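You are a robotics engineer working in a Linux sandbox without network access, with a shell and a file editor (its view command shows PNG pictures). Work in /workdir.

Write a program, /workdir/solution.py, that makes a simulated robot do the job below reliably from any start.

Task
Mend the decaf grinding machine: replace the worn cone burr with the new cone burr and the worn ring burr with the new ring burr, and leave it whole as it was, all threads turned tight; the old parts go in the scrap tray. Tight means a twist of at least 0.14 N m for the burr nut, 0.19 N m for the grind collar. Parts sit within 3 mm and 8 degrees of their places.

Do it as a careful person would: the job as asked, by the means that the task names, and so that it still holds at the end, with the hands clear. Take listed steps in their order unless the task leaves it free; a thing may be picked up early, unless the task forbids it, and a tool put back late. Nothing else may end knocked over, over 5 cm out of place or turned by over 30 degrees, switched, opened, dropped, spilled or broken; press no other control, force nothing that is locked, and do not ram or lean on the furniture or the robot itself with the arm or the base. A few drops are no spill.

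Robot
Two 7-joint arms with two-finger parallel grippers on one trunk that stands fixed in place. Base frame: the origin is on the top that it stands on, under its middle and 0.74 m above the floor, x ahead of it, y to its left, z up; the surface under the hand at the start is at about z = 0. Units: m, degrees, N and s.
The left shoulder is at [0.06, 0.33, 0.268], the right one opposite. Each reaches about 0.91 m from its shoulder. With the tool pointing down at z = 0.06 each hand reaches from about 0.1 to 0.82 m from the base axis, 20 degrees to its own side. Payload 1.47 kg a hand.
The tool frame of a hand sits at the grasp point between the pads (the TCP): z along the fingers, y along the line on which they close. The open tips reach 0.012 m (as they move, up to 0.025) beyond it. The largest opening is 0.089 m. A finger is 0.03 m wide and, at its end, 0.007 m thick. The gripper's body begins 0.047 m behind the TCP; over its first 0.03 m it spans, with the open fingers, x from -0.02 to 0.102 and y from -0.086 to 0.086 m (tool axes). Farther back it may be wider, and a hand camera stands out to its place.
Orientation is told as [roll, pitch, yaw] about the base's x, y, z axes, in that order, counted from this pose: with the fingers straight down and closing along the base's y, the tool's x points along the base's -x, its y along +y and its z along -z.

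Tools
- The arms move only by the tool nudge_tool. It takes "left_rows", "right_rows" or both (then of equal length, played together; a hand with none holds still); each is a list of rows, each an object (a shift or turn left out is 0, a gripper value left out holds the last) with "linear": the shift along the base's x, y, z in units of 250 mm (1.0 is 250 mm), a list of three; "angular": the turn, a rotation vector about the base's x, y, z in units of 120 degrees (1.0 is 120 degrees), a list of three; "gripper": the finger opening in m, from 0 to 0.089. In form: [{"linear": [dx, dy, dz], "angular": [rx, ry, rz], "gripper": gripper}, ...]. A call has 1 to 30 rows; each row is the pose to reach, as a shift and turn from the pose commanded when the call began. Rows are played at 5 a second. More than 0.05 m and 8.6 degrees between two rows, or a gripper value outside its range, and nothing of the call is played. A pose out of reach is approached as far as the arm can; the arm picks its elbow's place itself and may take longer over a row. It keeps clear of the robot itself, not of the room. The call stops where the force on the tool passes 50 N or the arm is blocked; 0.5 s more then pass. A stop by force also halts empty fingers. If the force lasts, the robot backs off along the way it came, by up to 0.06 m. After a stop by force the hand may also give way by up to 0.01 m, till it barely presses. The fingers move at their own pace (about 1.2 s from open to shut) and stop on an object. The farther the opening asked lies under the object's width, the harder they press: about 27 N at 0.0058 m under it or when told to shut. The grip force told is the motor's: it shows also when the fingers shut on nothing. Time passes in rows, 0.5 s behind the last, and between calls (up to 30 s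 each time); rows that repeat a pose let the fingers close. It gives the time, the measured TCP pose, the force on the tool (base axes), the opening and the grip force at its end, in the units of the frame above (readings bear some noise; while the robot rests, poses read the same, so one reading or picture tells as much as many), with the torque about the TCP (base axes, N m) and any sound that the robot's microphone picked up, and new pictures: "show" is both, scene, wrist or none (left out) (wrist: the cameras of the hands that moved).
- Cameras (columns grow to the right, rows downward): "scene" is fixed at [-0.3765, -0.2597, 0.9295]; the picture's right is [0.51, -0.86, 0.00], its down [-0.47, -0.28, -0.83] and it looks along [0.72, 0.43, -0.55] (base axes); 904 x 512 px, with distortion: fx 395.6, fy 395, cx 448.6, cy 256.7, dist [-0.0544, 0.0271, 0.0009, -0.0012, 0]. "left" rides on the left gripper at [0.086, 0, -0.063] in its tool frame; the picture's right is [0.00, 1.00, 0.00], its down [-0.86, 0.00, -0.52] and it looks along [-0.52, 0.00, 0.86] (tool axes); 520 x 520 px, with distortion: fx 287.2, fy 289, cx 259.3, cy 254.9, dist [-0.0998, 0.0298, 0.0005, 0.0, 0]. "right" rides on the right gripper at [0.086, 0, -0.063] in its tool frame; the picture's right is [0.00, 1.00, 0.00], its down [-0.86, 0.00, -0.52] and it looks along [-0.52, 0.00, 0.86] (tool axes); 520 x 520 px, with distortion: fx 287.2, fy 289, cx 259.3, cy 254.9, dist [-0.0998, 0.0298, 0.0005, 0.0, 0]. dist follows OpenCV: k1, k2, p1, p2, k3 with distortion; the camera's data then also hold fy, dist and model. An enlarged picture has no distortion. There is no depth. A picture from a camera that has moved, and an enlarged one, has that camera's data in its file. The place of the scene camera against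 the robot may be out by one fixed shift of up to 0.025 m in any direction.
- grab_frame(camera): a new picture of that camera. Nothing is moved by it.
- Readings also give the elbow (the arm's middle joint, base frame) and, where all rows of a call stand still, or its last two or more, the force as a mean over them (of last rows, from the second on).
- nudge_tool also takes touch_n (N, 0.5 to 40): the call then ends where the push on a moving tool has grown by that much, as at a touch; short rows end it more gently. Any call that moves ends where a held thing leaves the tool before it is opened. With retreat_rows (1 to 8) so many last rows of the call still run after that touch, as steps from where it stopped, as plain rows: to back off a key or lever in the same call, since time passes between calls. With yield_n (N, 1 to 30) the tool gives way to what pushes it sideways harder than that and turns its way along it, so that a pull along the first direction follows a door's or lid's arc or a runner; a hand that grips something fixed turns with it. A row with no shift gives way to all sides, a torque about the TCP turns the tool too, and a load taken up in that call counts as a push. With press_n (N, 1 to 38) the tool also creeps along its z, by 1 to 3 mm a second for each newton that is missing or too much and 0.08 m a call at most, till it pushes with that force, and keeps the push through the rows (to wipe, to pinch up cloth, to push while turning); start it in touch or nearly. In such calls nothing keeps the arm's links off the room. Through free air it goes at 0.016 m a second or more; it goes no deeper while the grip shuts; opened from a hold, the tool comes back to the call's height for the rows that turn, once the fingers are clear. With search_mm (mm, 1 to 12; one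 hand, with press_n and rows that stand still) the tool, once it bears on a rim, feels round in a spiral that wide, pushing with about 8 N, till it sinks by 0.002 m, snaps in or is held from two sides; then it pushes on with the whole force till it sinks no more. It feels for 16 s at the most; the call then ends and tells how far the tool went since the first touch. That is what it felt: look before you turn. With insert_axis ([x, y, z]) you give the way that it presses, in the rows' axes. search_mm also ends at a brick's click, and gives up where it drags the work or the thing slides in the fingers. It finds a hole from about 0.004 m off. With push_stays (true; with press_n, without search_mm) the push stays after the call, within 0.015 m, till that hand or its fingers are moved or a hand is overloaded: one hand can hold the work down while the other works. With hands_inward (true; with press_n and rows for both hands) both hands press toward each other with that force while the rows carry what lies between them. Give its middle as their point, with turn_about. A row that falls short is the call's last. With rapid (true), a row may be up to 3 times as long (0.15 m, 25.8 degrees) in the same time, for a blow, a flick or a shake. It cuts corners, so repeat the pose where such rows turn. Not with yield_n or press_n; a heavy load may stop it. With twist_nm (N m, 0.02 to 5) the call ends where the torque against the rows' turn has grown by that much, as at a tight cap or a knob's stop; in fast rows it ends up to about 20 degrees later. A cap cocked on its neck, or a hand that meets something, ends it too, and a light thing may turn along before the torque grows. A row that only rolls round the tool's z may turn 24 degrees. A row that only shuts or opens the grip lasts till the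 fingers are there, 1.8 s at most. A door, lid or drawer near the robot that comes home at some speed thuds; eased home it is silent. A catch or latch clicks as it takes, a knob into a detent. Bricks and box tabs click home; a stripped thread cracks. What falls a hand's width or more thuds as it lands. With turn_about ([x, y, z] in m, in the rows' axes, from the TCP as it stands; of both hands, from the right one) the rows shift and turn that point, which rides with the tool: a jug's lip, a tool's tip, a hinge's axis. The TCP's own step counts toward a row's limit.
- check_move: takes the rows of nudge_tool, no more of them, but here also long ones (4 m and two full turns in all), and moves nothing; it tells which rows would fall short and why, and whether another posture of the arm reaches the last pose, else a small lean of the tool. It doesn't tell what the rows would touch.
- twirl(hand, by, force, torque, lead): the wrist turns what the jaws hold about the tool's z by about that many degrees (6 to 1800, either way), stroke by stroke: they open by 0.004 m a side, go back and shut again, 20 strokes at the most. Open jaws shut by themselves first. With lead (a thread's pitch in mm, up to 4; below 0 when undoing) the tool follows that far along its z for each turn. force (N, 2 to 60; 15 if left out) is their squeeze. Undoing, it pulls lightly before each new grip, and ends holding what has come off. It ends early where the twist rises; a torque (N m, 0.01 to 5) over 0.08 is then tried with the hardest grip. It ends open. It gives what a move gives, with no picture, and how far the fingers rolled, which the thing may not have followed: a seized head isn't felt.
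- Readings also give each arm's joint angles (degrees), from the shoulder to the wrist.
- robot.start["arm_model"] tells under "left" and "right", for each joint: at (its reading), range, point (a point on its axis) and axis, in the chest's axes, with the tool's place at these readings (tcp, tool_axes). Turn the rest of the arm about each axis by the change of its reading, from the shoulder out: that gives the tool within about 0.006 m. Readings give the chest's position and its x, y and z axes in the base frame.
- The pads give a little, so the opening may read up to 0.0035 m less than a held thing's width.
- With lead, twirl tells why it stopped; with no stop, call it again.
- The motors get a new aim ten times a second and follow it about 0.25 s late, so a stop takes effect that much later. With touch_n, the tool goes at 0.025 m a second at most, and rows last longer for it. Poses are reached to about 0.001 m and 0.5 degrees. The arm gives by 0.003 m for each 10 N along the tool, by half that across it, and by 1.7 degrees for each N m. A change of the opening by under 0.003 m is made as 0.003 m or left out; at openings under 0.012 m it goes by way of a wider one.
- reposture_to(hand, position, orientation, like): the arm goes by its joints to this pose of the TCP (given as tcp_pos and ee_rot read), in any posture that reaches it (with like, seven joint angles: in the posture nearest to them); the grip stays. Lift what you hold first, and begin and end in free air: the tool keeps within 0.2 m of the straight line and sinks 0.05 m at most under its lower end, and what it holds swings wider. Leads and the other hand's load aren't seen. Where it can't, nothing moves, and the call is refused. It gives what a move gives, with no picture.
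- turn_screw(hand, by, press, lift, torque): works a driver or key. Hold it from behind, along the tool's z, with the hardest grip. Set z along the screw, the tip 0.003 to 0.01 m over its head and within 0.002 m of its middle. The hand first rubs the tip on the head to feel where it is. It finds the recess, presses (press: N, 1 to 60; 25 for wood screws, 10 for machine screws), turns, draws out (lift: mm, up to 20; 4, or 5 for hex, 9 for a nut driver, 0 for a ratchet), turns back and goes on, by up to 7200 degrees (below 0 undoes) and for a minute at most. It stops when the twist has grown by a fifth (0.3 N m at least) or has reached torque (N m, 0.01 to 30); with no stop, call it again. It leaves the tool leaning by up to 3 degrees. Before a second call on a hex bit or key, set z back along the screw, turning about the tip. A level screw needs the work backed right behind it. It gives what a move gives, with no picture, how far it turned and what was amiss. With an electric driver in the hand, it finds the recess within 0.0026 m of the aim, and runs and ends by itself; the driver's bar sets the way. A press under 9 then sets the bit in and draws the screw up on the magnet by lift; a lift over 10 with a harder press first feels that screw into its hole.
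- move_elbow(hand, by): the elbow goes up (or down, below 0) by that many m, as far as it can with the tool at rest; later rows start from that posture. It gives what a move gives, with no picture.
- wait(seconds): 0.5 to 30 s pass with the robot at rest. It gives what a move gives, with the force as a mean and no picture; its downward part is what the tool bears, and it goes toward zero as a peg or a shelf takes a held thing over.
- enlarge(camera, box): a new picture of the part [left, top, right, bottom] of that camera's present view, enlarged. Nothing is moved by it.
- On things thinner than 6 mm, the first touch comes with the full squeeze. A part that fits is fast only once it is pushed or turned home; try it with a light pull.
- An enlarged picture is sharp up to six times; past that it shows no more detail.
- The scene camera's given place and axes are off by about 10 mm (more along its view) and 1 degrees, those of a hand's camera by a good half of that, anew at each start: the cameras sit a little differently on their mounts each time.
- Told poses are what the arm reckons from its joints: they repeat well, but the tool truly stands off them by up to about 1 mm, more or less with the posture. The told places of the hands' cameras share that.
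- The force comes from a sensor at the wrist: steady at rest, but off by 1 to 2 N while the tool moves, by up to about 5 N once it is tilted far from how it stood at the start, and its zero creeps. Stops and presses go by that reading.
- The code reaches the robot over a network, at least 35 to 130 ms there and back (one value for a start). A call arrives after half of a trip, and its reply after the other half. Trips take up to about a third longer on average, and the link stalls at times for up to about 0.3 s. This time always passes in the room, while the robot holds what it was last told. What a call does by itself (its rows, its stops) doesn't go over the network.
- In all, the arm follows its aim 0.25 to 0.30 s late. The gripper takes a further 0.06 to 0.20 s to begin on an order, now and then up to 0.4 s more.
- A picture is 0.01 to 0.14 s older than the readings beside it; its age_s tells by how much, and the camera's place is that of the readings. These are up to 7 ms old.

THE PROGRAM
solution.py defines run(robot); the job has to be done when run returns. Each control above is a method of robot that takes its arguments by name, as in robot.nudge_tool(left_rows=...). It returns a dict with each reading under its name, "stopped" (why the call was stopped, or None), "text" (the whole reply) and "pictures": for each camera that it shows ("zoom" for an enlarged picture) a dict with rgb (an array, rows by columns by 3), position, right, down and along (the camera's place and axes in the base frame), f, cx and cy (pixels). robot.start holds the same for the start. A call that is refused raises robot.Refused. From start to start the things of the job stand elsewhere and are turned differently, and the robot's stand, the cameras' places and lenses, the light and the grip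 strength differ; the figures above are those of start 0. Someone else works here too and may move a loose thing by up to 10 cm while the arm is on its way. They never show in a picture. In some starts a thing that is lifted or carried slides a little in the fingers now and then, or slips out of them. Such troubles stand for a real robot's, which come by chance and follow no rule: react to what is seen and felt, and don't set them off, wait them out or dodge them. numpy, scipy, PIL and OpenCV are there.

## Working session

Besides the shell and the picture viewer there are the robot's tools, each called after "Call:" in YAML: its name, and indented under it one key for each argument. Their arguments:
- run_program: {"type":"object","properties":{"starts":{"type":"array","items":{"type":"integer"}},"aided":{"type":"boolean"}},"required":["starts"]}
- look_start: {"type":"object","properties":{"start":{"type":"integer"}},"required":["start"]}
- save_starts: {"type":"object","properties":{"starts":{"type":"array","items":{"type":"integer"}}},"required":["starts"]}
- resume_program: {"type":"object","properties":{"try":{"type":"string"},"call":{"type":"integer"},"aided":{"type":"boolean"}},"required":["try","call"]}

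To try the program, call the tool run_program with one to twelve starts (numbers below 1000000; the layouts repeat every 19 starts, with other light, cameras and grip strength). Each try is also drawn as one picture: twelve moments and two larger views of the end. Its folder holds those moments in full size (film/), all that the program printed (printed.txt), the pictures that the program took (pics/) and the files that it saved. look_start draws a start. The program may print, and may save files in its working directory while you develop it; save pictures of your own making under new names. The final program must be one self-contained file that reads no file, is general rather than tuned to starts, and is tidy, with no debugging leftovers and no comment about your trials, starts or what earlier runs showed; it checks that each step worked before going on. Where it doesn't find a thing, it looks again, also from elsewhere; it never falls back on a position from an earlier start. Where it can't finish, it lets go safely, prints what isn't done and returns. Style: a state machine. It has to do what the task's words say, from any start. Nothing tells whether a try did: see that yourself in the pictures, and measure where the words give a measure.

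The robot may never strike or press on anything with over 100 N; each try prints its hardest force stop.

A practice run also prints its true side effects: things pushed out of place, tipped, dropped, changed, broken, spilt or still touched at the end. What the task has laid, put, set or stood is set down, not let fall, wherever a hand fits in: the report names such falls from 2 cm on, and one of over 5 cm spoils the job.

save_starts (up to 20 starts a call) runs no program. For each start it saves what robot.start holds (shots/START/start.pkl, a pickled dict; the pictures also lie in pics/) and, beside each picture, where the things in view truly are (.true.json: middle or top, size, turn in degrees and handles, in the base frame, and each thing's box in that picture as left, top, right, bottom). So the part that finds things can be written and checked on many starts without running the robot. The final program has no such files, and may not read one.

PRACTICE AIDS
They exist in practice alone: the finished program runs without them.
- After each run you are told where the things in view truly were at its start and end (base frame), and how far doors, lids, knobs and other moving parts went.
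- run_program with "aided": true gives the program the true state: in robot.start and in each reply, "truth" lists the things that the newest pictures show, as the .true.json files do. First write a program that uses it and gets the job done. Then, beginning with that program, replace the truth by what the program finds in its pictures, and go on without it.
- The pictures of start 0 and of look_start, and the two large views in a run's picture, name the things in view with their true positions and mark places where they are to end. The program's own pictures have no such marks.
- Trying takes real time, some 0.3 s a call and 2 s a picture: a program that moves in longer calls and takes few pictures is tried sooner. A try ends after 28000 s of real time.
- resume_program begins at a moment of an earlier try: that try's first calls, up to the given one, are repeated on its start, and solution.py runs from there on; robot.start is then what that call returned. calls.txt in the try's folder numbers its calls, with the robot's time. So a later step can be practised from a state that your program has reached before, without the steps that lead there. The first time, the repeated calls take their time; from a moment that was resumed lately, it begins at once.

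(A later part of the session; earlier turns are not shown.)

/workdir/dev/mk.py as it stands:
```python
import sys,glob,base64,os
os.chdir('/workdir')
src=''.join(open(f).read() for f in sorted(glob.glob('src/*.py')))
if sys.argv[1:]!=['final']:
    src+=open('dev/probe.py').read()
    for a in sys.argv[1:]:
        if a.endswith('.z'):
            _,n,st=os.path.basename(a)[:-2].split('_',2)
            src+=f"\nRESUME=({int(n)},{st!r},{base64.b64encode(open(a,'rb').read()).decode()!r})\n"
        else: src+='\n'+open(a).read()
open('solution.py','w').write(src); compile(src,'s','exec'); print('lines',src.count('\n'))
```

```bash
cd /workdir && sed -n 1,380p src/d_job.py
```

```text
# ------------------------------------------------------------------------------ the job

class Job:
    """The state machine. Each state is a method that gives the next state, or None at the end."""

    def __init__(self, robot):
        self.robot = robot
        self.arms = {side: Arm(robot, side) for side in SIDE}
        self.parts = make_parts()
        self.map = TableMap()
        self.steps, self.undone = list(STEPS), []
        self.axis = None                    # of the machine's shaft
        self.part = self.side = self.goal = None        # of the present step
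        self.arm = self.arms['right']       # the one at work
        self.hold = self.offset = 0.0       # how the part sits in the hand: under the TCP, and beside it
        self.grip = (0.0, 0)                # the hand's yaw and lean at the grasp
        self.first_seen = None              # the hold as the camera saw it at the grasp
        self.tries, self.bad_grips = Counter(), []

    def run(self):
        state = self.survey
        while state:
            try:
                state = state()
            except Dropped:
                state = self.recover
            except (Hindered, self.robot.Refused) as error:
                print(f'Hindered: {error}')
                state = self.back_off
            except Failure as error:
                print(f'Stopped: {error}.')
                state = self.give_up

    def count(self, what, limit):
        """Counts a try within the present step, and ends the step when there have been too many."""
        tries = self.tries[what, self.steps[0]] = self.tries[what, self.steps[0]] + 1
        if tries > limit:
            raise Failure(f'could not {what}' + (f' the {self.part.name}' if self.goal else ''))
        return tries

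    # -------------------------------------------------------------------------- places

    def fitted(self, name):
        return self.parts[name].place == 'machine'

    @property
    def square(self):
        """Whether the part was gripped upright, from straight above."""
        return self.part.pose == 'upright' and not self.grip[1]

    @property
    def clear_z(self):
        """The height at which the hand may cross the table."""
        if self.fitted('hopper') or self.parts['hopper'].pose == 'unknown':
            return 0.31
        return max(TRAVEL_Z, 0.2 + self.hold) if self.arm.holding else TRAVEL_Z

    def use(self, side):
        """Makes a hand the working one, with the other out of its way."""
        if self.arm.side != side or self.arm.twisted:
            self.arm.stand_by(self.clear_z)
            self.arm, self.bad_grips = self.arms[side], []

    def other_parts(self):
        return [part for part in self.parts.values()
                if part is not self.part and part.place in ('loose', 'scrap') and part.xy is not None]

    def yaws(self, xy):
        return self.arm.middle_yaw(xy) + np.linspace(-SWING, SWING, 21)

    def look_margin(self, xy, yaw, inward=0.012):
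        """How well the hand can stand to look down on a place: within reach, and over the table."""
        place = self.arm.under_camera(xy, yaw, inward)
        hand = hand_points(0.089, yaw, 0)
        ahead = place[..., 0] + hand[hand[:, 2] < 0.05, 0].max()
        return np.minimum(self.arm.reach_margin(place, self.clear_z, yaw), self.map.front + 0.03 - ahead)

    def look_yaws(self, xy, wish, inward=0.012):
        """Yaws for looking down on a place: the good ones first, and of those the nearest to a wish."""
        return sorted(self.yaws(xy),
                      key=lambda yaw: 1e-5 * abs(yaw - wish) - min(self.look_margin(xy, yaw, inward), 0.01))

    def room(self, points, yaw, lean):
        """The room round the open hand, for one place of the TCP or many. The end of its reach counts as a wall."""
        hand = points[..., None, :] + hand_points(self.part.opening, yaw, lean)
        wrist = points[..., :2] - 0.2 * tool_axes(yaw, lean)[:2, 2]
        return np.minimum(self.map.clearance(hand, self.other_parts()).min(-1),
                          self.arm.reach_margin(wrist, 0.0, yaw) + 0.01)

    def choose_grip(self):
        """The yaw and lean for gripping the loose part, or None. Grips that let it be righted come first."""
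        arm, part = self.arm, self.part
        yaws = self.yaws(part.xy)
        if part.pose == 'lying':
            across = np.degrees(np.arctan2(part.heading[1], part.heading[0])) + 180 * np.arange(-3, 4)
            yaws = np.r_[yaws, across[np.abs(across - arm.middle_yaw(part.xy)) < SWING + 15]]
        options = []
        for yaw in yaws:
            ease = 0.3 * min(self.look_margin(part.xy, yaw), 0.01) - 1e-5 * abs(yaw - arm.yaw)
            ease += 0.04 * abs(part.along(yaw))
            for lean in LEANS:
                room = self.room(part.grip_point(yaw, lean), yaw, lean)
                ways = len(part.righting_leans(yaw, lean)) if self.goal != 'scrap' and room > 0 else 0
                if room > -0.003 and not any(abs(yaw - bad[0]) < 25 and lean == bad[1] for bad in self.bad_grips):
                    score = min(room, 0.02) + ease + 0.05 * min(ways, 2) - 0.02 * bool(lean) - 2e-4 * abs(lean)
                    options.append((score, yaw, lean))
        for _, yaw, lean in sorted(options, reverse=True)[:60]:
            if arm.reaches(part.grip_point(yaw, lean), yaw, lean, self.clear_z):
                return yaw, lean
        return None

    def choose_place(self, places, foot, leans, least):
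        """The place and the yaw that leave most room for the held part, and for the hand at each lean; or None."""
        arm = self.arm
        floor = self.map.clearance(at(places, foot), self.other_parts()) - self.part.radius - 0.012
        options = []
        for yaw in SIDE[arm.side] * np.arange(0, 450, 15.0):
            open_ = (np.abs(yaw - arm.middle_yaw(places)) <= SWING) & (floor > least)
            if open_.any():
                room = np.min([floor[open_], self.look_margin(places[open_], yaw) + 0.02]
                              + [self.room(at(places[open_], foot + 0.028), yaw, lean) for lean in leans], axis=0)
                options.append((room.max(), yaw, tuple(places[open_][room.argmax()])))
        for room, yaw, xy in sorted(options, reverse=True):
            if room > least and all(arm.reaches(at(xy, foot + 0.028), yaw, lean, self.clear_z) for lean in leans):
                return np.array(xy), yaw
        return None

    def parking_place(self):
        """A place on the table that was seen bare just now, with the hand's yaw and lean for setting down there.

        A part that isn't upright is tipped toward upright, or at least brought to where that can be done next.
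        """
        arm, part = self.arm, self.part
        places = self.map.POINTS[::3, ::3].reshape(-1, 2)
        places = places[np.all([hand.reach_margin(places, TRAVEL_Z) > 0.01 for hand in (arm, self.arms[self.side])]
                               + [tray.inside(places) < 0 for tray in self.map.trays.values()], axis=0)]
        turning = () if part.pose == 'upright' else (-20, 35) if part.pose == 'lying' else (-30, 50)
        plans = [(lean, () if part.pose == 'lying' else turning) for lean in part.righting_leans(*self.grip)]
        for lean, later in plans + [(self.grip[1], turning), (self.grip[1], ())]:
            for _ in range(4):
                choice = self.choose_place(places, 0.0, {lean, 0, *later}, -0.003)
                if not choice:
                    break
                self.hover(*choice, 0.05)
                self.map.add(arm.look(), renew=(choice[0], part.radius + 0.02))
                if self.map.clearance(at(choice[0], 0.0), self.other_parts()) > part.radius + 0.005:
                    return *choice, lean, 0.0
        raise Failure(f'there is no room on the table for the {part.name}')

    def scrap_place(self):
        """A free place toward one end of the scrap tray, which is looked for anew."""
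        last = self.map.trays.get('scrap')
        for place in self.search_places(last.xy if last else [0.3, -0.3]):
            self.hover(place, self.arm.yaw, 0.07)
            tray = self.map.add(self.arm.look()).get('scrap')
            if tray:
                places = grid(tray.xy, 0.06, 0.004).reshape(-1, 2)
                places = places[(tray.inside(places) > 0) & (np.abs((places - tray.xy) @ tray.along) > 0.02)]
                for lean in self.grip[1] + np.array([0, -10, 10]):
                    choice = self.choose_place(places, TRAY_FLOOR, [lean], -0.008)
                    if choice:
                        return *choice, lean, TRAY_FLOOR
        raise Failure('no place was found in the scrap tray')

    def search_places(self, xy):
        """That place, and then places all over the table that the arm reaches, the nearest first."""
        places = np.array([(x, y) for x in (0.13, 0.3) for y in np.linspace(-0.6, 0.6, 9)])
        places = sorted(places[self.arm.reach_margin(places, self.clear_z) > -0.04], key=lambda p: distance(p, xy))
        return [np.asarray(xy)] + places

    # -------------------------------------------------------------------------- looking

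    def hover(self, xy, wish, inward=0.012, low=False):
        """Brings the camera over a place, or as near to it as the arm reaches."""
        arm = self.arm
        home = np.array([0.28, 0.1 * SIDE[arm.side]])
        for yaw in self.look_yaws(xy, wish, inward):
            place, z = arm.under_camera(xy, yaw, inward), self.clear_z
            while arm.reach_margin(place, z) < -0.01:
                place = place + 0.05 * (home - place)
            if low and abs(yaw - wish) < 20 and z == TRAVEL_Z and self.room(at(place, 0.15), yaw, 0) > 0.01:
                z = 0.15
            if arm.reaches(at(place, z), yaw, 0, self.clear_z):
                arm.travel(at(place, z), yaw, self.clear_z)
                break

    def calibrate(self, arm):
        """Finds how the hand's camera sits on its mount, from views of the lid all round."""
        radius, z = self.parts['hopper'].pattern(self.parts['hopper'].seat)[0]
        sizes = [[(radius * scale, z)] for scale in np.arange(0.9, 1.12, 0.015)]
        pictures, sightings, misses = [], [], []
        for turn, high, aside in ((-110, 1, 0), (-110, 0, 0), (-40, 0, 0.02), (-20, 1, -0.035),
                                  (20, 1, 0.035), (40, 0, -0.02), (110, 0, 0), (110, 1, 0)):
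            yaw = arm.middle_yaw(self.axis) + turn
            place = arm.under_camera(self.axis, yaw, 0.02) + aside * hand_axes(yaw)[1]
            ceiling = np.sqrt(max(0.7 ** 2 - distance(place, SHOULDER[arm.side]) ** 2, 0))
            arm.move(at(place, np.clip(ceiling, 0.32, 0.46 if high else 0.32)), yaw, rest=1)
            view = arm.zoom(at(self.axis, z), 0.046)
            pictures.append(view.picture)
            rim = find_rim(view, sizes, self.axis, 0.022, band=0.001)
            if rim and rim.quality > 0.4:
                sightings.append((view.picture, rim))
                arm.mount, self.axis, misses = solve_mount(sightings, z, radius)
        for _ in range(2):
            rims = [find_rim(View(picture, arm.mount), [[(radius, z)]], self.axis, 0.003, band=0.001)
                    for picture in pictures]
            sightings = [(picture, rim) for picture, rim in zip(pictures, rims) if rim and rim.quality > 0.45]
            if len(sightings) < 7:
                return False
            arm.mount, self.axis, misses = solve_mount(sightings, z, radius)
        return max(misses) < 0.001

    def machine_pattern(self):
        """The circles that the machine shows from above, as far as it is built."""
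        hopper, collar, nut = (self.parts[name] for name in ('hopper', 'grind collar', 'burr nut'))
        if self.fitted('hopper'):
            return hopper.pattern(hopper.foot)
        return [nut.pattern(nut.foot)[0] if self.fitted('burr nut') else SHAFT_TOP,
                collar.pattern(collar.foot)[0] if self.fitted('grind collar') else SEAT_RIM]

    def sight_machine(self, wish):
        """Measures the machine's axis with the working hand. Looks farther afield if it has been moved."""
        pattern = self.machine_pattern()
        for place in self.search_places(self.axis):
            self.hover(self.axis, wish)
            view = self.arm.zoom(at(self.axis, pattern[0][1]), 0.04)
            for circles in (pattern, pattern[::-1]):
                rim = find_rim(view, [circles], self.axis, 0.01)
                if rim and rim.quality > 0.6:
                    self.axis = rim.xy
                    return
            self.hover(place, wish, 0.07)
            view = self.arm.look()
            rim = find_rim(view, [pattern], place, 0.15)
            if rim:
                self.axis = rim.xy
                self.map.add(view, renew=(self.axis, 0.13))
                self.map.place_machine(self.axis)
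        raise Failure('the grinder was not found')

    def sight_outline(self, view, near, reach, avoid=()):
        """Looks for the loose part by its tint and outline, whichever way up it is."""
        part = self.part
        z = part.foot + part.radius
        points = grid(near, reach + part.radius + part.height, 0.001 if reach > 0.05 else 0.0005)
        allowed = within(points, near, reach, avoid) & (view.tint_share(part, points, z) > 0.08)
        return find_outline(part, self.map.strange(view, points, z, self.other_parts()), points, allowed)

    def sight_pose(self, view):
        """Which way up the loose part is, with its middle and the heading of its top; or None if it isn't seen."""
        part = self.part
        if part.pose == 'upright':
            rim = find_rim(view, [part.pattern(part.foot)], part.xy, 0.01, least=0.55)
            return ('upright', rim.xy, None) if rim and rim.quality > 0.5 else None
        xy, heading = self.sight_outline(view, part.xy, 0.025) or (part.xy, None)
        top, under = (find_rim(view, [part.pattern(part.foot, pose)], xy, 0.012, least=least)
                      for pose, least in (('upright', 0.68), ('inverted', 0.5)))
        if top and not (under and under.score > top.score):
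            return 'upright', top.xy, None
        if under and under.score + 0.3 * under.quality > 0.82:
            return 'inverted', under.xy, None
        return None if heading is None else ('lying', xy, heading)

    def sight_part(self, wish):
        """Measures where a loose part is, on what, and which way up. Tells whether it is there."""
        part = self.part
        known, z = part.pose == 'upright', part.foot + part.rims[0][1]
        self.hover(part.xy, wish, low=known)
        view = self.arm.zoom(at(part.xy, z), part.radius + (0.016 if known else 0.04))
        around = part.xy + (part.radius + np.array([0.008, 0.01, 0.012]))[:, None, None] * circle(60)
        tint = view.tint(around, 0.0)
        part.foot = TRAY_FLOOR if (is_blue(*tint) | is_red(*tint)).mean() > 0.5 else 0.0
        seen = self.sight_pose(view)
        if not seen or view.tint_share(part, grid(seen[1], part.radius, 0.0005), z).max() < 0.08:
            return False
        part.pose, part.xy, part.heading = seen
        return True

    def look_round(self):
        """Looks for the loose part with the working hand, first where it should be and then all over the table."""
        arm, part = self.arm, self.part
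        avoid = [(other.xy, other.radius) for other in self.other_parts()]
        last, spares = part.xy, self.map.trays.get('spares')
        for place in self.search_places(last if last is not None else spares.xy if spares else [0.3, 0.33]):
            self.hover(place, arm.yaw, 0.07)
            self.map.add(arm.look())
            view = arm.zoom(at(place, 0.03), 0.13)
            rim = find_rim(view, [part.pattern(0.0), part.pattern(TRAY_FLOOR)], place, 0.115, avoid)
            outline = part.pose != 'upright' and self.sight_outline(view, place, 0.115, avoid)
            for part.xy in ([outline[0]] if outline else []) + ([rim.xy] if rim else []):
                if self.sight_part(arm.yaw):
                    return True
        part.xy = last
        return False

    def seen_in_hand(self):
        """The height of the TCP over the held part's foot as the camera sees it, or None."""
        arm, part = self.arm, self.part
        (radius, height), ahead = part.rims[0], hand_axes(arm.yaw)[0]
        top = arm.position[2] - part.hold + height
        xy = arm.position[:2] + self.offset * ahead
        view = arm.zoom(at(xy, top - 0.008), part.radius + 0.02)
        slides = np.arange(-0.003, height - part.hold + tip_reach(part.width) - 0.002, 0.0015)
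        rim = find_rim(view, [[(radius, top - slide)] for slide in slides], xy, 0.008, least=0.35)
        if not rim:
            return None
        camera = view.position
        z = camera[2] - (camera[2] - rim.z) * ((camera[:2] - xy) @ ahead) / ((camera[:2] - rim.xy) @ ahead)
        return arm.position[2] - z + height

    def sight_held(self):
        """Measures whether the part has slid in the fingers. Tells whether it is still to be seen there."""
        if self.first_seen is None:
            return True
        seen = self.seen_in_hand() or self.seen_in_hand()
        if seen and abs(seen - self.first_seen) > 0.001 + 0.05 * self.part.radius:
            self.hold, self.first_seen = self.hold + seen - self.first_seen, seen
        return bool(seen)

    # -------------------------------------------------------------------------- handling

    def close_on(self, target, yaw, lean, above, opening):
        """Comes down round the part, by feel from the height `above` on, and grips it. Tells whether that worked."""
        arm, part = self.arm, self.part
        self.grip, self.first_seen = (yaw, lean), None
        if lean or abs(yaw - arm.yaw) > 20:
            arm.rise(self.clear_z)
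        arm.go(at(target, min(arm.aim[2], self.clear_z)), yaw, grip=opening)
        arm.set_lean(lean)
        arm.go(at(target, min(above, arm.aim[2])), rest=1)
        if not arm.feel(target[2], push=4, step=0.004):
            arm.shut()
            self.hold = arm.position[2] - part.foot
            if self.square:
                self.offset = float(hand_axes(yaw)[0] @ (target - arm.position)[:2])
                self.first_seen = self.seen_in_hand()
                held = abs(arm.gap - part.width) < 0.004 and abs((self.first_seen or self.hold) - self.hold) < 0.004
            else:
                arm.held_gap = min(part.width, part.height)
                held = arm.held_gap - 0.003 < arm.gap < 2 * part.radius + 0.014
            if held:
                return True
            arm.release(opening)
        arm.rise(self.clear_z)
        return False

    def put_down(self, xy, yaw, lean, foot):
        """Lowers the held part until it is borne, and lets go of it."""
        arm, part = self.arm, self.part
        level = self.square and not lean
        arm.travel(at(xy, foot + (self.hold + 0.03 if level else 0.12)), yaw, self.clear_z, lean)
        if level:
            self.sight_held()
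        if not arm.feel(foot + self.hold + 0.004, step=0.003 if level else 0.002):
            arm.feel(foot + 0.012, push=2 if level else 3)
        if arm.position[2] > foot + self.hold + (0.015 if level else 0.04):
            raise Hindered(f'something is in the way of the {part.name}')
        arm.release(min(arm.gap + 0.014, 0.089))
        part.place, part.foot, part.pose = 'loose', foot, 'upright' if level else 'unknown'
        part.xy = (arm.position + 0.015 * tool_axes(yaw, lean)[:, 2])[:2]
        arm.rise(self.clear_z)
        self.bad_grips.clear()

    def feel_in(self, middle):
        """Lowers the held part at and round a place until it sinks in. Tells whether it did."""
        arm, part = self.arm, self.part
        target = part.start or part.seat
        home = target + 0.4 * min(part.entry - target, 0.01)
        places = list(middle + np.r_[[(0, 0)], 0.0009 * circle(6)[[0, 3, 1, 4, 2, 5]], 0.0019 * circle(11)])
        touches = []
        while places:
            arm.go(at(places.pop(0), part.entry + self.hold + 0.003), rest=2)
            for _ in range(2):
                arm.feel(target + part.hold - 0.004)
                if not home < arm.position[2] - self.hold < part.entry - 0.004:
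                    break
            if arm.position[2] - self.hold < home:
                return True
            # Its foot can't be stopped above the entry: a higher touch shows that it has slid in the fingers.
            self.hold = max(self.hold, arm.position[2] - part.entry)
```

```bash
cd /workdir && sed -n 380,730p src/d_job.py; cat dev/probe.py
```

```text
            self.hold = max(self.hold, arm.position[2] - part.entry)
            touches = sorted(touches + [arm.position], key=lambda touch: touch[2])
            if touches[0][2] - self.hold < home:
                places.insert(0, touches.pop(0))
            arm.go(at(arm.aim, part.entry + self.hold + 0.003))
        return False

    def feel_top(self, above):
        """Feels by how much the part's top stands higher than when it is home; None if it isn't in the machine."""
        arm, part = self.arm, self.part
        home = part.seat + part.height + tip_reach(part.probe)
        arm.go(at(self.axis, home + above))
        arm.set_fingers(part.probe)
        for _ in range(2):
            touched = arm.feel(home - 0.005)
            excess = arm.position[2] - home
            if excess < 0.002:
                break
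        arm.rise(self.clear_z)
        return excess if touched and excess > -0.003 else None

    def centre(self):
        """Lets the hand go to where the gripped part has drawn it, so that it doesn't push the machine."""
        arm = self.arm
        closing = hand_axes(arm.yaw)[1]
        self.axis = self.axis + closing * (closing @ (arm.position[:2] - self.axis))
        if abs(closing @ arm.force[:2]) > 4:
            arm.go(at(arm.position, arm.aim[2]), rest=1)

    def regrip(self, yaw):
        """Takes a new grip on a part in the machine."""
        arm, part = self.arm, self.part
        arm.release(part.width + 0.012)
        arm.move(at(self.axis, part.foot + part.hold), yaw, turn=22, rest=1)
        self.hold, self.offset = part.hold, 0.0
        arm.shut()
        if abs(arm.gap - part.width) > 0.006:
            raise Dropped
        self.centre()

    def stroke(self, yaw, turn=22, **options):
        """Turns the gripped part along its thread; a rising yaw undoes. Tells whether the twist stopped it."""
        arm, part = self.arm, self.part
        begin = arm.yaw
        foot = float(np.clip(part.foot + part.pitch * (yaw - begin) / 360, part.seat, part.start + 0.001))
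        stopped = arm.move(arm.aim + [0, 0, foot - part.foot], yaw, turn=turn, **options) or ''
        part.foot += (foot - part.foot) * (arm.yaw - begin) / (yaw - begin)
        if stopped not in ('', 'out of reach') and 'torque grew' not in stopped:
            raise Hindered(f'the {part.name} would not turn: {stopped}')
        return 'torque grew' in stopped

    # -------------------------------------------------------------------------- states

    def survey(self):
        """Finds the grinder and the trays, calibrates both cameras and maps the bare table."""
        self.count('find the grinder', 3)
        self.axis = None
        pictures = {}
        for arm in self.arms.values():
            arm.stand_by(self.clear_z)
            pictures[arm] = [arm.look().picture]
        hopper = self.parts['hopper']
        for arm in self.arms.values():
            side = SIDE[arm.side]
            for k, place in enumerate(([0.28, 0.17 * side], [0.26, -0.02 * side], [0.2, 0.3 * side])):
                if k and self.axis is not None:
                    break
                arm.go(at(place, 0.48), 180 * side)
                view = arm.look()
                pictures[arm].append(view.picture)
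                if self.axis is None:
                    self.axis = find_lid(view, hopper.seat + hopper.rims[0][1])
            if self.axis is None or not self.calibrate(arm):
                arm.mount = np.zeros(6)
                arm.stand_by(self.clear_z)
                return self.survey
            pictures[arm].append(arm.look().picture)
            arm.stand_by(self.clear_z)
        for arm, taken in pictures.items():
            for picture in reversed(taken):
                self.map.add(View(picture, arm.mount, arm.white))
        self.map.place_machine(self.axis)
        return self.find_spares

    def find_spares(self):
        """Looks where the new burrs are, so that they are kept clear of and never taken for a part that fell."""
        self.use('left')
        for name in ('new ring burr', 'new cone burr'):
            self.part = self.parts[name]
            self.look_round()
        return self.next_step

    def next_step(self):
        if not self.steps:
            return self.finish
        name, self.side, self.goal = self.steps[0]
        self.part = self.parts[name]
        self.use(self.side)
        self.bad_grips.clear()
        return self.fetch

    def step_done(self):
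        self.steps.pop(0)
        return self.next_step

    def fetch(self):
        if self.part.place == 'machine':
            return self.grasp
        return self.search if self.part.xy is None or self.part.pose == 'unknown' else self.pick_up

    def search(self):
        """Looks for a loose part with both hands; if it was taken to stand upright, then also for it any way up."""
        part = self.part
        self.count('find', 8)
        for side in sorted(SIDE, key=lambda side: side != self.arm.side):
            self.use(side)
            if self.look_round():
                return self.pick_up
        if part.pose == 'upright':
            part.pose = 'unknown'
            return self.search
        return self.grope

    def grope(self):
        """A part that fell may lie askew on top of the machine. Aims at its tint there, and takes it by feel."""
        self.use(self.side)
        arm, part = self.arm, self.part
        if not self.tries['keep hold of', self.steps[0]] or self.count('feel for', 3) > 2:
            raise Failure(f'the {part.name} was not found')
        part.pose, part.foot = 'unknown', MACHINE[1][3]
        points = grid(self.axis, 0.09, 0.001)
        on_top = np.any([box.inside(points) > 0 for box in self.map.machine[1:3]], axis=0)
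        for turn in (0, 90, 45, -45):
            self.hover(self.axis, arm.yaw)
            share = arm.zoom(at(self.axis, 0.16), 0.09).tint_share(part, points, 0.165) * on_top
            if share.max() < 0.1:
                break
            xy = points[share > 0.8 * share.max()].mean(0)
            outward = np.degrees(np.arctan2(*(xy - self.axis)[::-1])) + turn
            yaw = arm.middle_yaw(xy) + (outward - arm.middle_yaw(xy) + 90) % 180 - 90
            tips = SEAT_RIM[1] + 0.003 if distance(xy, self.axis) < 0.045 else part.foot + 0.003
            target = at(xy, tips + tip_reach(part.width))
            if self.close_on(target, yaw, 0, target[2] + part.height + 0.04, min(part.opening + 0.02, 0.089)):
                if not arm.feel(target[2] + 0.03, push=6, step=0.002):
                    return self.lift
                arm.release(0.089)
        return self.search

    def pick_up(self):
        """Grips a loose part."""
        part = self.part
        self.count('pick up', 14)
        grip = self.choose_grip()
        if not grip:
            return self.make_room
        if part.pose == 'upright' and not self.sight_part(grip[0]):
            return self.search
        target = part.grip_point(*grip)
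        roomy = part.pose == 'upright' and not grip[1] and self.room(target + [0, 0, 0.02], *grip) > 0.008
        if self.close_on(target, *grip, part.top + 0.035 if roomy else 0.2, part.opening):
            return self.lift
        self.bad_grips.append(grip)
        return self.pick_up if part.pose == 'upright' else self.search

    def make_room(self):
        """The hand can't get at the part. Moves a neighbour out of the way, or lets the other hand try."""
        self.count('get at', 5)
        for other in self.other_parts():
            if other.place == 'loose' and other.pose == 'upright' and distance(other.xy, self.part.xy) < 0.2:
                other.place = 'hand'
                grip, other.place = self.choose_grip(), 'loose'
                if grip:
                    self.steps.insert(0, (other.name, self.arm.side, 'loose'))
                    return self.next_step
        self.use('left' if self.arm.side == 'right' else 'right')
        return self.pick_up

    def grasp(self):
        """Grips a part that is in the machine."""
        self.use(self.side)
        arm, part = self.arm, self.part
        if self.count('grasp', 9) % 3 == 0 and self.tries['keep hold of', self.steps[0]]:
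            part.place, part.pose = 'loose', 'unknown'
            return self.grope
        yaw = arm.swing(self.axis)[0] if part.pitch else self.look_yaws(self.axis, arm.yaw)[0]
        self.sight_machine(yaw)
        held = self.close_on(at(self.axis, part.foot + part.hold), yaw, 0, part.top + 0.035, part.opening)
        return self.loosen if held else self.grasp

    def loosen(self):
        """Unscrews the gripped part, stroke by stroke, until it gives to a light pull, and draws it out."""
        arm, part = self.arm, self.part
        least, most = arm.swing(self.axis)
        self.centre()
        if part.pitch and part.foot >= part.start:
            # Caught at the very start of its thread, it can be turned back only after it has been turned in.
            self.regrip(most)
            self.stroke(least)
        while part.pitch and (part.foot < part.start - 1.5 * part.pitch or arm.is_fast()):
            self.count('unscrew', 40)
            if arm.yaw > least + 30:
                self.regrip(least)
            self.stroke(most)
        if part.pitch:
            self.first_seen = self.seen_in_hand()
        arm.holding = True
        if arm.feel(part.entry + self.hold + 0.003, push=min(4 + 2 * self.count('free', 8), 15), step=0.002):
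            arm.go(at(arm.aim, part.foot + self.hold))
            self.regrip(least)
            return self.loosen
        return self.lift

    def lift(self):
        """Raises the part to the carrying height, and sees that it has come along."""
        arm, part = self.arm, self.part
        arm.holding, part.place = True, 'hand'
        arm.rise(self.clear_z)
        if not self.sight_held():
            arm.feel(part.foot + self.hold, step=0.003)
            raise Dropped
        arm.rise(self.clear_z)
        return self.insert if self.goal == 'machine' and self.square and arm.side == self.side else self.set_down

    def set_down(self):
        """Sets the held part in the scrap tray or on a bare place of the table, and looks how it has come to rest."""
        arm, part = self.arm, self.part
        self.count('set down', 10)
        self.put_down(*self.scrap_place() if self.goal == 'scrap' and arm.side == self.side else self.parking_place())
        if not self.sight_part(arm.yaw):
            return self.search
        if self.goal == 'scrap':
            done = part.foot == TRAY_FLOOR and self.map.trays['scrap'].inside(part.xy) > 0.01
        else:
            done = self.goal == 'loose' and part.pose == 'upright'
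        if done:
            part.place = self.goal
            return self.step_done
        self.use(self.side)
        return self.pick_up

    def insert(self):
        """Brings the held part over the machine's axis and lowers it in. Failing that, takes a new grip on it."""
        arm, part = self.arm, self.part
        self.count('insert', 6)
        yaw = arm.swing(self.axis)[1] if part.pitch else self.look_yaws(self.axis, arm.yaw)[0]
        self.sight_machine(yaw)
        middle = self.axis - self.offset * hand_axes(yaw)[0]
        arm.go(at(middle, arm.aim[2]), yaw)
        arm.go(at(middle, part.entry + self.hold + 0.02))
        self.sight_held()
        if self.feel_in(middle):
            return self.screw if part.pitch else self.let_go
        arm.rise(self.clear_z)
        return self.set_down

    def screw(self):
        """Starts the thread, makes sure that it has caught, runs the part down it and tightens it."""
        arm, part = self.arm, self.part
        least, most = arm.swing(self.axis)
        twist = part.tight + 0.08
        part.foot = part.start
        arm.go(arm.position - [0, 0, 0.0005])
        self.stroke(least, turn=12)
        arm.holding, part.place = False, 'machine'
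        caught = False
        while not caught or part.foot > part.seat + 1.3 * part.pitch:
            self.regrip(most)
            if self.stroke(least, twist_nm=twist + 0.1) and part.foot < part.start - part.pitch:
                break
            caught = caught or arm.is_fast()
            if not caught and part.foot < part.start - 2 * part.pitch:
                return self.lift
        stops = 0
        for _ in range(12):
            self.regrip(min(most, least + 230))
            stops = stops + 1 if self.stroke(max(least, arm.yaw - 170), turn=6, twist_nm=twist) else 0
            if stops == 2:
                return self.let_go
        return self.loosen

    def let_go(self):
        """Opens the hand and feels whether the part's top is as low as it is when the part is home."""
        part = self.part
        self.arm.release(part.opening)
        excess = self.feel_top(0.012)
        if excess is None:
            raise Dropped
        part.place, part.foot = 'machine', part.seat if excess < 0.002 else part.seat + excess
        return self.step_done if excess < 0.002 else self.grasp

    def recover(self):
        """The part has left the fingers. Feels whether it is in the machine; if not, it has to be searched for."""
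        arm, part = self.arm, self.part
        print(f'The {part.name} has slipped out of the fingers.')
        part.place, part.pose, part.xy, part.foot = 'loose', 'unknown', arm.position[:2], 0.0
        arm.release(part.opening)
        self.count('keep hold of', 5)
        if distance(part.xy, self.axis) < 0.12:
            arm.travel(at(self.axis, self.clear_z), self.look_yaws(self.axis, arm.yaw)[0], self.clear_z)
            excess = self.feel_top(0.04)
            foot = part.start or part.seat
            if excess is not None and part.seat + excess > foot + 0.002:
                return self.grope
            if excess is not None:
                part.place, part.pose, part.foot = 'machine', 'upright', foot
        return self.fetch

    def back_off(self):
        """A move was hindered. Goes up into free air and takes up the step again, in another way if it can."""
        arm = self.arm
        self.count('move freely with' if self.goal else 'move freely', 6)
        if not self.goal:
            return self.survey
        if arm.holding:
            return self.lift
        self.bad_grips.append(self.grip)
        arm.release(self.part.opening)
        arm.rise(self.clear_z)
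        return self.fetch

    def give_up(self):
        """The present step can't be done. Sets down what the hand holds; a lost worn part holds nothing else up."""
        arm, part = self.arm, self.part
        troubles = (Failure, Hindered, Dropped, self.robot.Refused)
        with suppress(*troubles):
            if arm.holding:
                self.put_down(*self.parking_place())
        with suppress(*troubles):
            if arm.holding:
                arm.feel(0.012, step=0.003)
            arm.release(min(arm.gap + 0.02, 0.089))
        last = 1 if self.goal == 'scrap' and part.place != 'machine' else len(self.steps)
        self.undone, self.steps = self.undone + self.steps[:last], self.steps[last:]
        return self.next_step

    def finish(self):
        for arm in self.arms.values():
            with suppress(Hindered, self.robot.Refused):
                arm.stand_by(self.clear_z)
        for name, _, goal in self.undone:
            print('Not done:', GOALS[goal].format(name))
        if not self.undone:
            print('The grinder has its new burrs and is whole again.')


def run(robot):
    Job(robot).run()


# ---- development wrapper
import builtins, pickle, traceback, time
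TRUTH = {}
def log(*a):
    with open('log.txt', 'a') as f: builtins.print(*a, file=f)
def print(*a): log('PRINT', *a); builtins.print(*a)
def mm(v): return ','.join('%.1f' % (1000 * x) for x in np.ravel(v))
class Spy:
    def __init__(s, robot):
        s._r = robot; s.start = robot.start; s.Refused = robot.Refused; s.n = 0; s.t = 0; s.note(robot.start)
    def note(s, r):
        for t in (r.get('truth') or []): TRUTH[t['name']] = t
    def __getattr__(s, name):
        def f(**kw):
            s.n += 1
            r = getattr(s._r, name)(**kw); s.note(r)
            h = kw.get('hand') or kw.get('camera') or ('left' if 'left_rows' in kw else 'right' if 'right_rows' in kw else (JOB.arm.side if JOB.arm else 'left'))
            if 'time_s' not in r:
                log(f'  #{s.n} {name} {h[0]}', r['text'][:150].replace('\n', ' ') if name == 'check_move' and 'every row' not in r['text'] else ''); return r
            s.t = r['time_s']
            std = ('time_s', 'left_', 'right_', 'chest', 'stops so far', 'head pan', 'stopped:')
            extra = [l[:130] for l in r['text'].split('\n') if not l.startswith(std) and 'joints allow' not in l and l != r['stopped']]
            opts = {k: v for k, v in kw.items() if not k.endswith('_rows') and k != 'hand'}
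            g = lambda k: ','.join(str(x) for x in r[f'{h}_{k}'])
            st = (r['stopped'] or '').replace('the force on the tool changed by as much as was asked', 'TOUCH').split('; the commanded')[0][:90]
            log(f"  #{s.n} {s.t:.0f}s {'mv' if name == 'nudge_tool' else name} {h[0]} {opts or ''} p={mm(r[h + '_tcp_pos'])} r={g('ee_rot')} F={g('ft_force')} Tz={r[h + '_wrist_torque'][2]} g={r[h + '_finger_gap'] * 1000:.1f} J={','.join('%.0f' % a for a in r[h + '_joint angles'])}", st, *extra)
            return r
        return f
def watch(owner, name, show):
    get, put = (owner.__getitem__, owner.__setitem__) if isinstance(owner, dict) else (lambda k: getattr(owner, k), lambda k, v: setattr(owner, k, v))
    try: old = get(name)
    except (KeyError, AttributeError): return
    def new(*a, **k):
        out = old(*a, **k)
        try: log('   *', name, show(out, *a))
        except Exception as e: log('   *', name, 'ERR', e)
        return out
    new.__name__ = name; put(name, new)
def true_of(name):
    t = TRUTH.get(name)
    return f"[true {mm(t['centre'])} tilt {t.get('tilt')}]" if t else ''
def show_rim(r): return 'None' if r is None else f'{mm(r.xy)} z={r.z * 1000:.0f} r={r.radius * 1000:.2f} q={r.quality:.2f} s={r.score:.2f}'
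G = globals()
watch(Job, 'calibrate', lambda o, j, arm: f"{o} {arm.side} t={mm(arm.mount[:3])} w={np.round(np.degrees(arm.mount[3:]), 2)} axis={mm(j.axis)} {true_of('hopper lid')} miss={mm(LAST.get('miss', []))}")
LAST = {}
_sm = solve_mount
def solve_mount(*a):
    o = _sm(*a); LAST['miss'] = o[2]; return o
watch(G, 'find_rim', lambda o, *a: show_rim(o))
watch(Job, 'choose_place', lambda o, j, pl, foot, leans, *a: (o and f'{mm(o[0])} yaw {o[1]} room {j.room(at(o[0], foot + 0.028), o[1], list(leans)[0]) * 1000:.0f}', leans))
watch(Job, 'choose_grip', lambda o, j: o and f'yaw {o[0]:.0f} lean {o[1]} room {j.room(j.part.grip_point(*o), *o) * 1000:.0f}')
watch(G, 'find_outline', lambda o, *a: o and (mm(o[0]), None if o[1] is None else round(np.degrees(np.arctan2(o[1][1], o[1][0])))))
watch(Job, 'sight_machine', lambda o, j, *a: f"{o} axis={mm(j.axis)} {true_of(j.part.name if j.part else '')}")
watch(Job, 'sight_part', lambda o, j, *a: f"{o} {mm(j.part.xy)} foot {j.part.foot} {j.part.pose} {true_of(j.part.name.replace('hopper', 'dose hopper'))}")
def show_held(o, j, *a):
    t = TRUTH.get(j.part.name.replace('hopper', 'dose hopper')); s = ''
    if t:
        d = np.array(t['centre']) - j.arm.position; s = f"true x,y={mm(hand_axes(j.arm.yaw) @ d[:2])} hold={(j.arm.position[2] - t['foot_top_z'][0]) * 1000:.1f} tilt={t.get('tilt')}"
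    return f"{j.part.name} {o} {s}"
watch(Job, 'seen_in_hand', lambda o, j: show_held(o and round(o * 1000, 1), j) + f' believed off={j.offset * 1000:.1f} hold={j.hold * 1000:.1f}')
watch(TableMap, 'place_machine', lambda o, m, a: f"heading {np.degrees(np.arctan2(*m.machine[0].along[::-1])):.0f} true {(TRUTH.get('decaf grinder') or {}).get('yaw', 0) - 90} front {m.front:.3f}")
watch(Arm, 'is_fast', lambda o, a: o)
def wrap_state(name):
    old = getattr(Job, name, None)
    if not old: return
    def new(j):
        log(f"== {name} {j.part.name if j.part else ''} (after call {j.robot.n}, {j.robot.t:.0f}s)")
        if name in SNAP:
            keep = j.robot; j.robot = None
            for a in j.arms.values(): a.robot = None; a.reading = {k: v for k, v in a.reading.items() if k != 'pictures'}
            plain = lambda o: o.__dict__
            try:
                import io, zlib
                class P(pickle.Pickler):
                    def persistent_id(s, o): return o.__name__ if isinstance(o, type) and G.get(o.__name__) is o and o.__module__ == Job.__module__ else None
                b = io.BytesIO(); P(b, 2).dump(j); open(f'snap_{keep.n:03d}_{name}.z', 'wb').write(zlib.compress(b.getvalue()))
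            except Exception as e: log('snap failed', e)
            j.robot = keep
            for a in j.arms.values(): a.robot = keep
        try: return old(j)
        except Exception as e:
            log('!!', type(e).__name__, e)
            if not isinstance(e, (Failure, Dropped, Hindered)): log(traceback.format_exc())
            raise
    new.__name__ = name; setattr(Job, name, new)
SNAP = ('pick_up', 'grope', 'grasp', 'insert', 'recover', 'screw', 'search', 'set_down', 'loosen')
for _n in ('survey', 'grasp', 'unscrew', 'lift', 'set_down', 'insert', 'screw', 'confirm', 'recover', 'search', 'finish', 'give_up', 'tighten', 'stand_up', 'inspect', 'loosen', 'let_go', 'back_off', 'pick_up', 'grope', 'make_room', 'find_spares'): wrap_state(_n)
RESUME = None
def run(robot):
    global JOB
    spy = Spy(robot)
    if RESUME:
        import base64, io, zlib
        class U(pickle.Unpickler):
            def persistent_load(s, k): return G[k]
        JOB = U(io.BytesIO(zlib.decompress(base64.b64decode(RESUME[2])))).load(); JOB.robot = spy; spy.n = RESUME[0]
        for a in JOB.arms.values(): a.robot = spy
        JOB.survey = G['EXPERIMENT'](JOB) if 'EXPERIMENT' in G else getattr(JOB, RESUME[1])
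    else:
        JOB = Job(spy)
    JOB.run()
    log('END', spy.t, JOB.undone); log('TRUTH', {k: v for k, v in TRUTH.items() if 'burr' in k or 'collar' in k or 'hopper' in k})
```

```bash
cd /workdir && python3 dev/mk.py
```

```text
lines 1530
```

Call:
run_program:
  starts: [18,33,34,35]
  aided: true

```text
start 18: the program ran to its end; ended at 422 s after 441 calls; force stops 0; side effects: none; picture: runs/034_start18/film.png
truly, at the start (base frame, m): decaf grinder middle [0.27, 0.0, 0.087], turned -107.0 degrees; new cone burr middle [0.305, 0.439, 0.018], turned -93.0 degrees; new ring burr middle [0.301, 0.371, 0.017], turned -93.0 degrees; dose hopper middle [0.291, -0.007, 0.197], turned -107.0 degrees; hopper lid middle [0.291, -0.007, 0.233], turned -107.0 degrees; catch cup middle [0.228, 0.012, 0.042], turned -107.0 degrees; grind collar middle [0.291, -0.007, 0.161], turned -107.0 degrees; burr scrap tray top [0.301, -0.215, 0.006], turned -95.0 degrees; burr change leaflet middle [0.581, -0.017, 0.293], turned -96.0 degrees
truly, at the end (base frame, m): 
The hopper has slipped out of the fingers.
Stopped: the hopper was not found.
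Not done: take the hopper off
Not done: take the grind collar off
Not done: put the worn ring burr in the scrap tray
Not done: take the burr nut off
Not done: put the worn cone burr in the scrap tray
Not done: fit the new cone burr
Not done: fit the burr nut
Not done: fit the new ring burr
Not done: fit the grind collar
Not done: fit the hopper

start 33: the program ran to its end; ended at 393 s after 410 calls; force stops 0; side effects: none; picture: runs/034_start33/film.png
truly, at the start (base frame, m): decaf grinder middle [0.2, 0.039, 0.087], turned -140.0 degrees; new cone burr middle [0.253, 0.36, 0.018], turned -90.0 degrees; new ring burr middle [0.253, 0.292, 0.017], turned -90.0 degrees; dose hopper middle [0.214, 0.022, 0.197], turned -140.0 degrees; hopper lid middle [0.214, 0.022, 0.233], turned -140.0 degrees; catch cup middle [0.171, 0.073, 0.042], turned -140.0 degrees; grind collar middle [0.214, 0.022, 0.161], turned -140.0 degrees; burr scrap tray top [0.255, -0.323, 0.006], turned -91.0 degrees; burr change leaflet middle [0.523, -0.245, 0.293], turned -92.0 degrees; cupping bowl middle [0.73, 0.17, 0.191], turned -90.0 degrees; cupping bowl middle [0.73, 0.065, 0.191], turned -90.0 degrees; spares tray middle [0.253, 0.322, 0.008], turned -90.0 degrees; bench brush middle [0.7, -0.23, 0.167], turned -82.0 degrees; cupping bowl middle [0.73, -0.04, 0.191], turned -90.0 degrees
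truly, at the end (base frame, m): decaf grinder middle [0.2, 0.039, 0.087], turned -140.0 degrees; new cone burr middle [0.253, 0.36, 0.018], turned -90.0 degrees; new ring burr middle [0.253, 0.292, 0.017], turned -90.0 degrees; dose hopper middle [0.27, -0.074, 0.03], turned 136.0 degrees; hopper lid middle [0.335, -0.222, 0.013], turned -78.0 degrees; catch cup middle [0.171, 0.073, 0.042], turned -140.0 degrees; burr scrap tray top [0.255, -0.323, 0.006], turned -91.0 degrees; orange t-shirt middle [0.263, 0.554, 0.036], its own corners (two of the hem, then the upper outer ends) [[0.208, 0.472, 0.006], [0.199, 0.638, 0.013], [0.236, 0.605, 0.015], [0.259, 0.523, 0.005]], the middle of its top edge [0.272, 0.614, 0.009], 19% lying open; red napkin middle [0.214, -0.583, 0.018], its own corners [[0.147, -0.499, 0.005], [0.126, -0.66, 0.005], [0.306, -0.643, 0.005], [0.274, -0.499, 0.005]], 33% lying open; laundry basket middle [0.256, 0.548, 0.023], turned -90.0 degrees; burr change leaflet middle [0.523, -0.245, 0.293], turned -92.0 degrees; linen basket middle [0.216, -0.585, 0.018], turned -90.0 degrees
The hopper has slipped out of the fingers.
Stopped: the hopper was not found.
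Not done: take the hopper off
Not done: take the grind collar off
Not done: put the worn ring burr in the scrap tray
Not done: take the burr nut off
Not done: put the worn cone burr in the scrap tray
Not done: fit the new cone burr
Not done: fit the burr nut
Not done: fit the new ring burr
Not done: fit the grind collar
Not done: fit the hopper

start 34: the program ran to its end; ended at 765 s after 449 calls; force stops 0; side effects: none; picture: runs/034_start34/film.png
truly, at the start (base frame, m): decaf grinder middle [0.226, 0.047, 0.087], turned -131.0 degrees; new cone burr middle [0.302, 0.401, 0.018], turned -88.0 degrees; new ring burr middle [0.305, 0.333, 0.017], turned -88.0 degrees; dose hopper middle [0.243, 0.033, 0.197], turned -131.0 degrees; hopper lid middle [0.243, 0.033, 0.233], turned -131.0 degrees; catch cup middle [0.193, 0.076, 0.042], turned -131.0 degrees; grind collar middle [0.243, 0.033, 0.161], turned -131.0 degrees; burr scrap tray top [0.301, -0.313, 0.006], turned -92.0 degrees; burr change leaflet middle [0.56, -0.085, 0.293], turned -86.0 degrees
truly, at the end (base frame, m): decaf grinder middle [0.226, 0.047, 0.087], turned -131.0 degrees; new cone burr middle [0.243, 0.032, 0.152], turned -93.0 degrees; new ring burr middle [0.243, 0.032, 0.151], turned -91.0 degrees; dose hopper middle [0.243, 0.032, 0.197], turned 143.0 degrees; hopper lid middle [0.243, 0.032, 0.233], turned 143.0 degrees; catch cup middle [0.193, 0.076, 0.042], turned -131.0 degrees; burr nut middle [0.243, 0.032, 0.172], turned 172.0 degrees; grind collar middle [0.243, 0.032, 0.161], turned -40.0 degrees; worn cone burr middle [0.313, -0.276, 0.018], turned -35.0 degrees; worn ring burr middle [0.296, -0.333, 0.017], turned -74.0 degrees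; burr scrap tray top [0.301, -0.313, 0.006], turned -92.0 degrees; orange t-shirt middle [0.313, 0.604, 0.036], its own corners (two of the hem, then the upper outer ends) [[0.258, 0.522, 0.006], [0.25, 0.688, 0.013], [0.287, 0.655, 0.015], [0.309, 0.573, 0.005]], the middle of its top edge [0.322, 0.664, 0.009], 19% lying open; red napkin middle [0.264, -0.533, 0.018], its own corners [[0.197, -0.45, 0.005], [0.176, -0.61, 0.005], [0.356, -0.594, 0.005], [0.324, -0.449, 0.005]], 33% lying open; linen basket middle [0.266, -0.535, 0.018], turned -90.0 degrees; laundry basket middle [0.306, 0.598, 0.023], turned -90.0 degrees; spares tray middle [0.304, 0.363, 0.008], turned -88.0 degrees
The grinder has its new burrs and is whole again.

start 35: the program ran to its end; ended at 763 s after 452 calls; force stops 0; side effects: none; picture: runs/034_start35/film.png
truly, at the start (base frame, m): decaf grinder middle [0.272, -0.059, 0.087], turned -54.0 degrees; new cone burr middle [0.304, 0.359, 0.018], turned -90.0 degrees; new ring burr middle [0.304, 0.291, 0.017], turned -90.0 degrees; dose hopper middle [0.29, -0.046, 0.197], turned -54.0 degrees; hopper lid middle [0.29, -0.046, 0.233], turned -54.0 degrees; catch cup middle [0.237, -0.085, 0.042], turned -54.0 degrees; grind collar middle [0.29, -0.046, 0.161], turned -54.0 degrees; burr scrap tray top [0.301, -0.334, 0.006], turned -81.0 degrees; burr change leaflet middle [0.582, -0.199, 0.293], turned -91.0 degrees
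truly, at the end (base frame, m): decaf grinder middle [0.272, -0.059, 0.087], turned -54.0 degrees; new cone burr middle [0.29, -0.046, 0.152], turned -86.0 degrees; new ring burr middle [0.29, -0.046, 0.151], turned -95.0 degrees; dose hopper middle [0.289, -0.046, 0.197], turned 27.0 degrees; hopper lid middle [0.289, -0.047, 0.233], turned 27.0 degrees; catch cup middle [0.236, -0.084, 0.042], turned -54.0 degrees; burr nut middle [0.29, -0.046, 0.172], turned -167.0 degrees; grind collar middle [0.29, -0.046, 0.161], turned 14.0 degrees; worn cone burr middle [0.297, -0.371, 0.018], turned 139.0 degrees; worn ring burr middle [0.297, -0.311, 0.017], turned -101.0 degrees; burr scrap tray top [0.301, -0.334, 0.006], turned -81.0 degrees; orange t-shirt middle [0.313, 0.554, 0.036], its own corners (two of the hem, then the upper outer ends) [[0.258, 0.472, 0.006], [0.249, 0.638, 0.013], [0.286, 0.605, 0.015], [0.309, 0.523, 0.005]], the middle of its top edge [0.322, 0.614, 0.009], 19% lying open; red napkin middle [0.264, -0.583, 0.018], its own corners [[0.197, -0.499, 0.005], [0.176, -0.66, 0.005], [0.356, -0.643, 0.005], [0.324, -0.499, 0.005]], 33% lying open; laundry basket middle [0.306, 0.548, 0.023], turned -90.0 degrees; linen basket middle [0.266, -0.585, 0.018], turned -90.0 degrees
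The grinder has its new burrs and is whole again.
```

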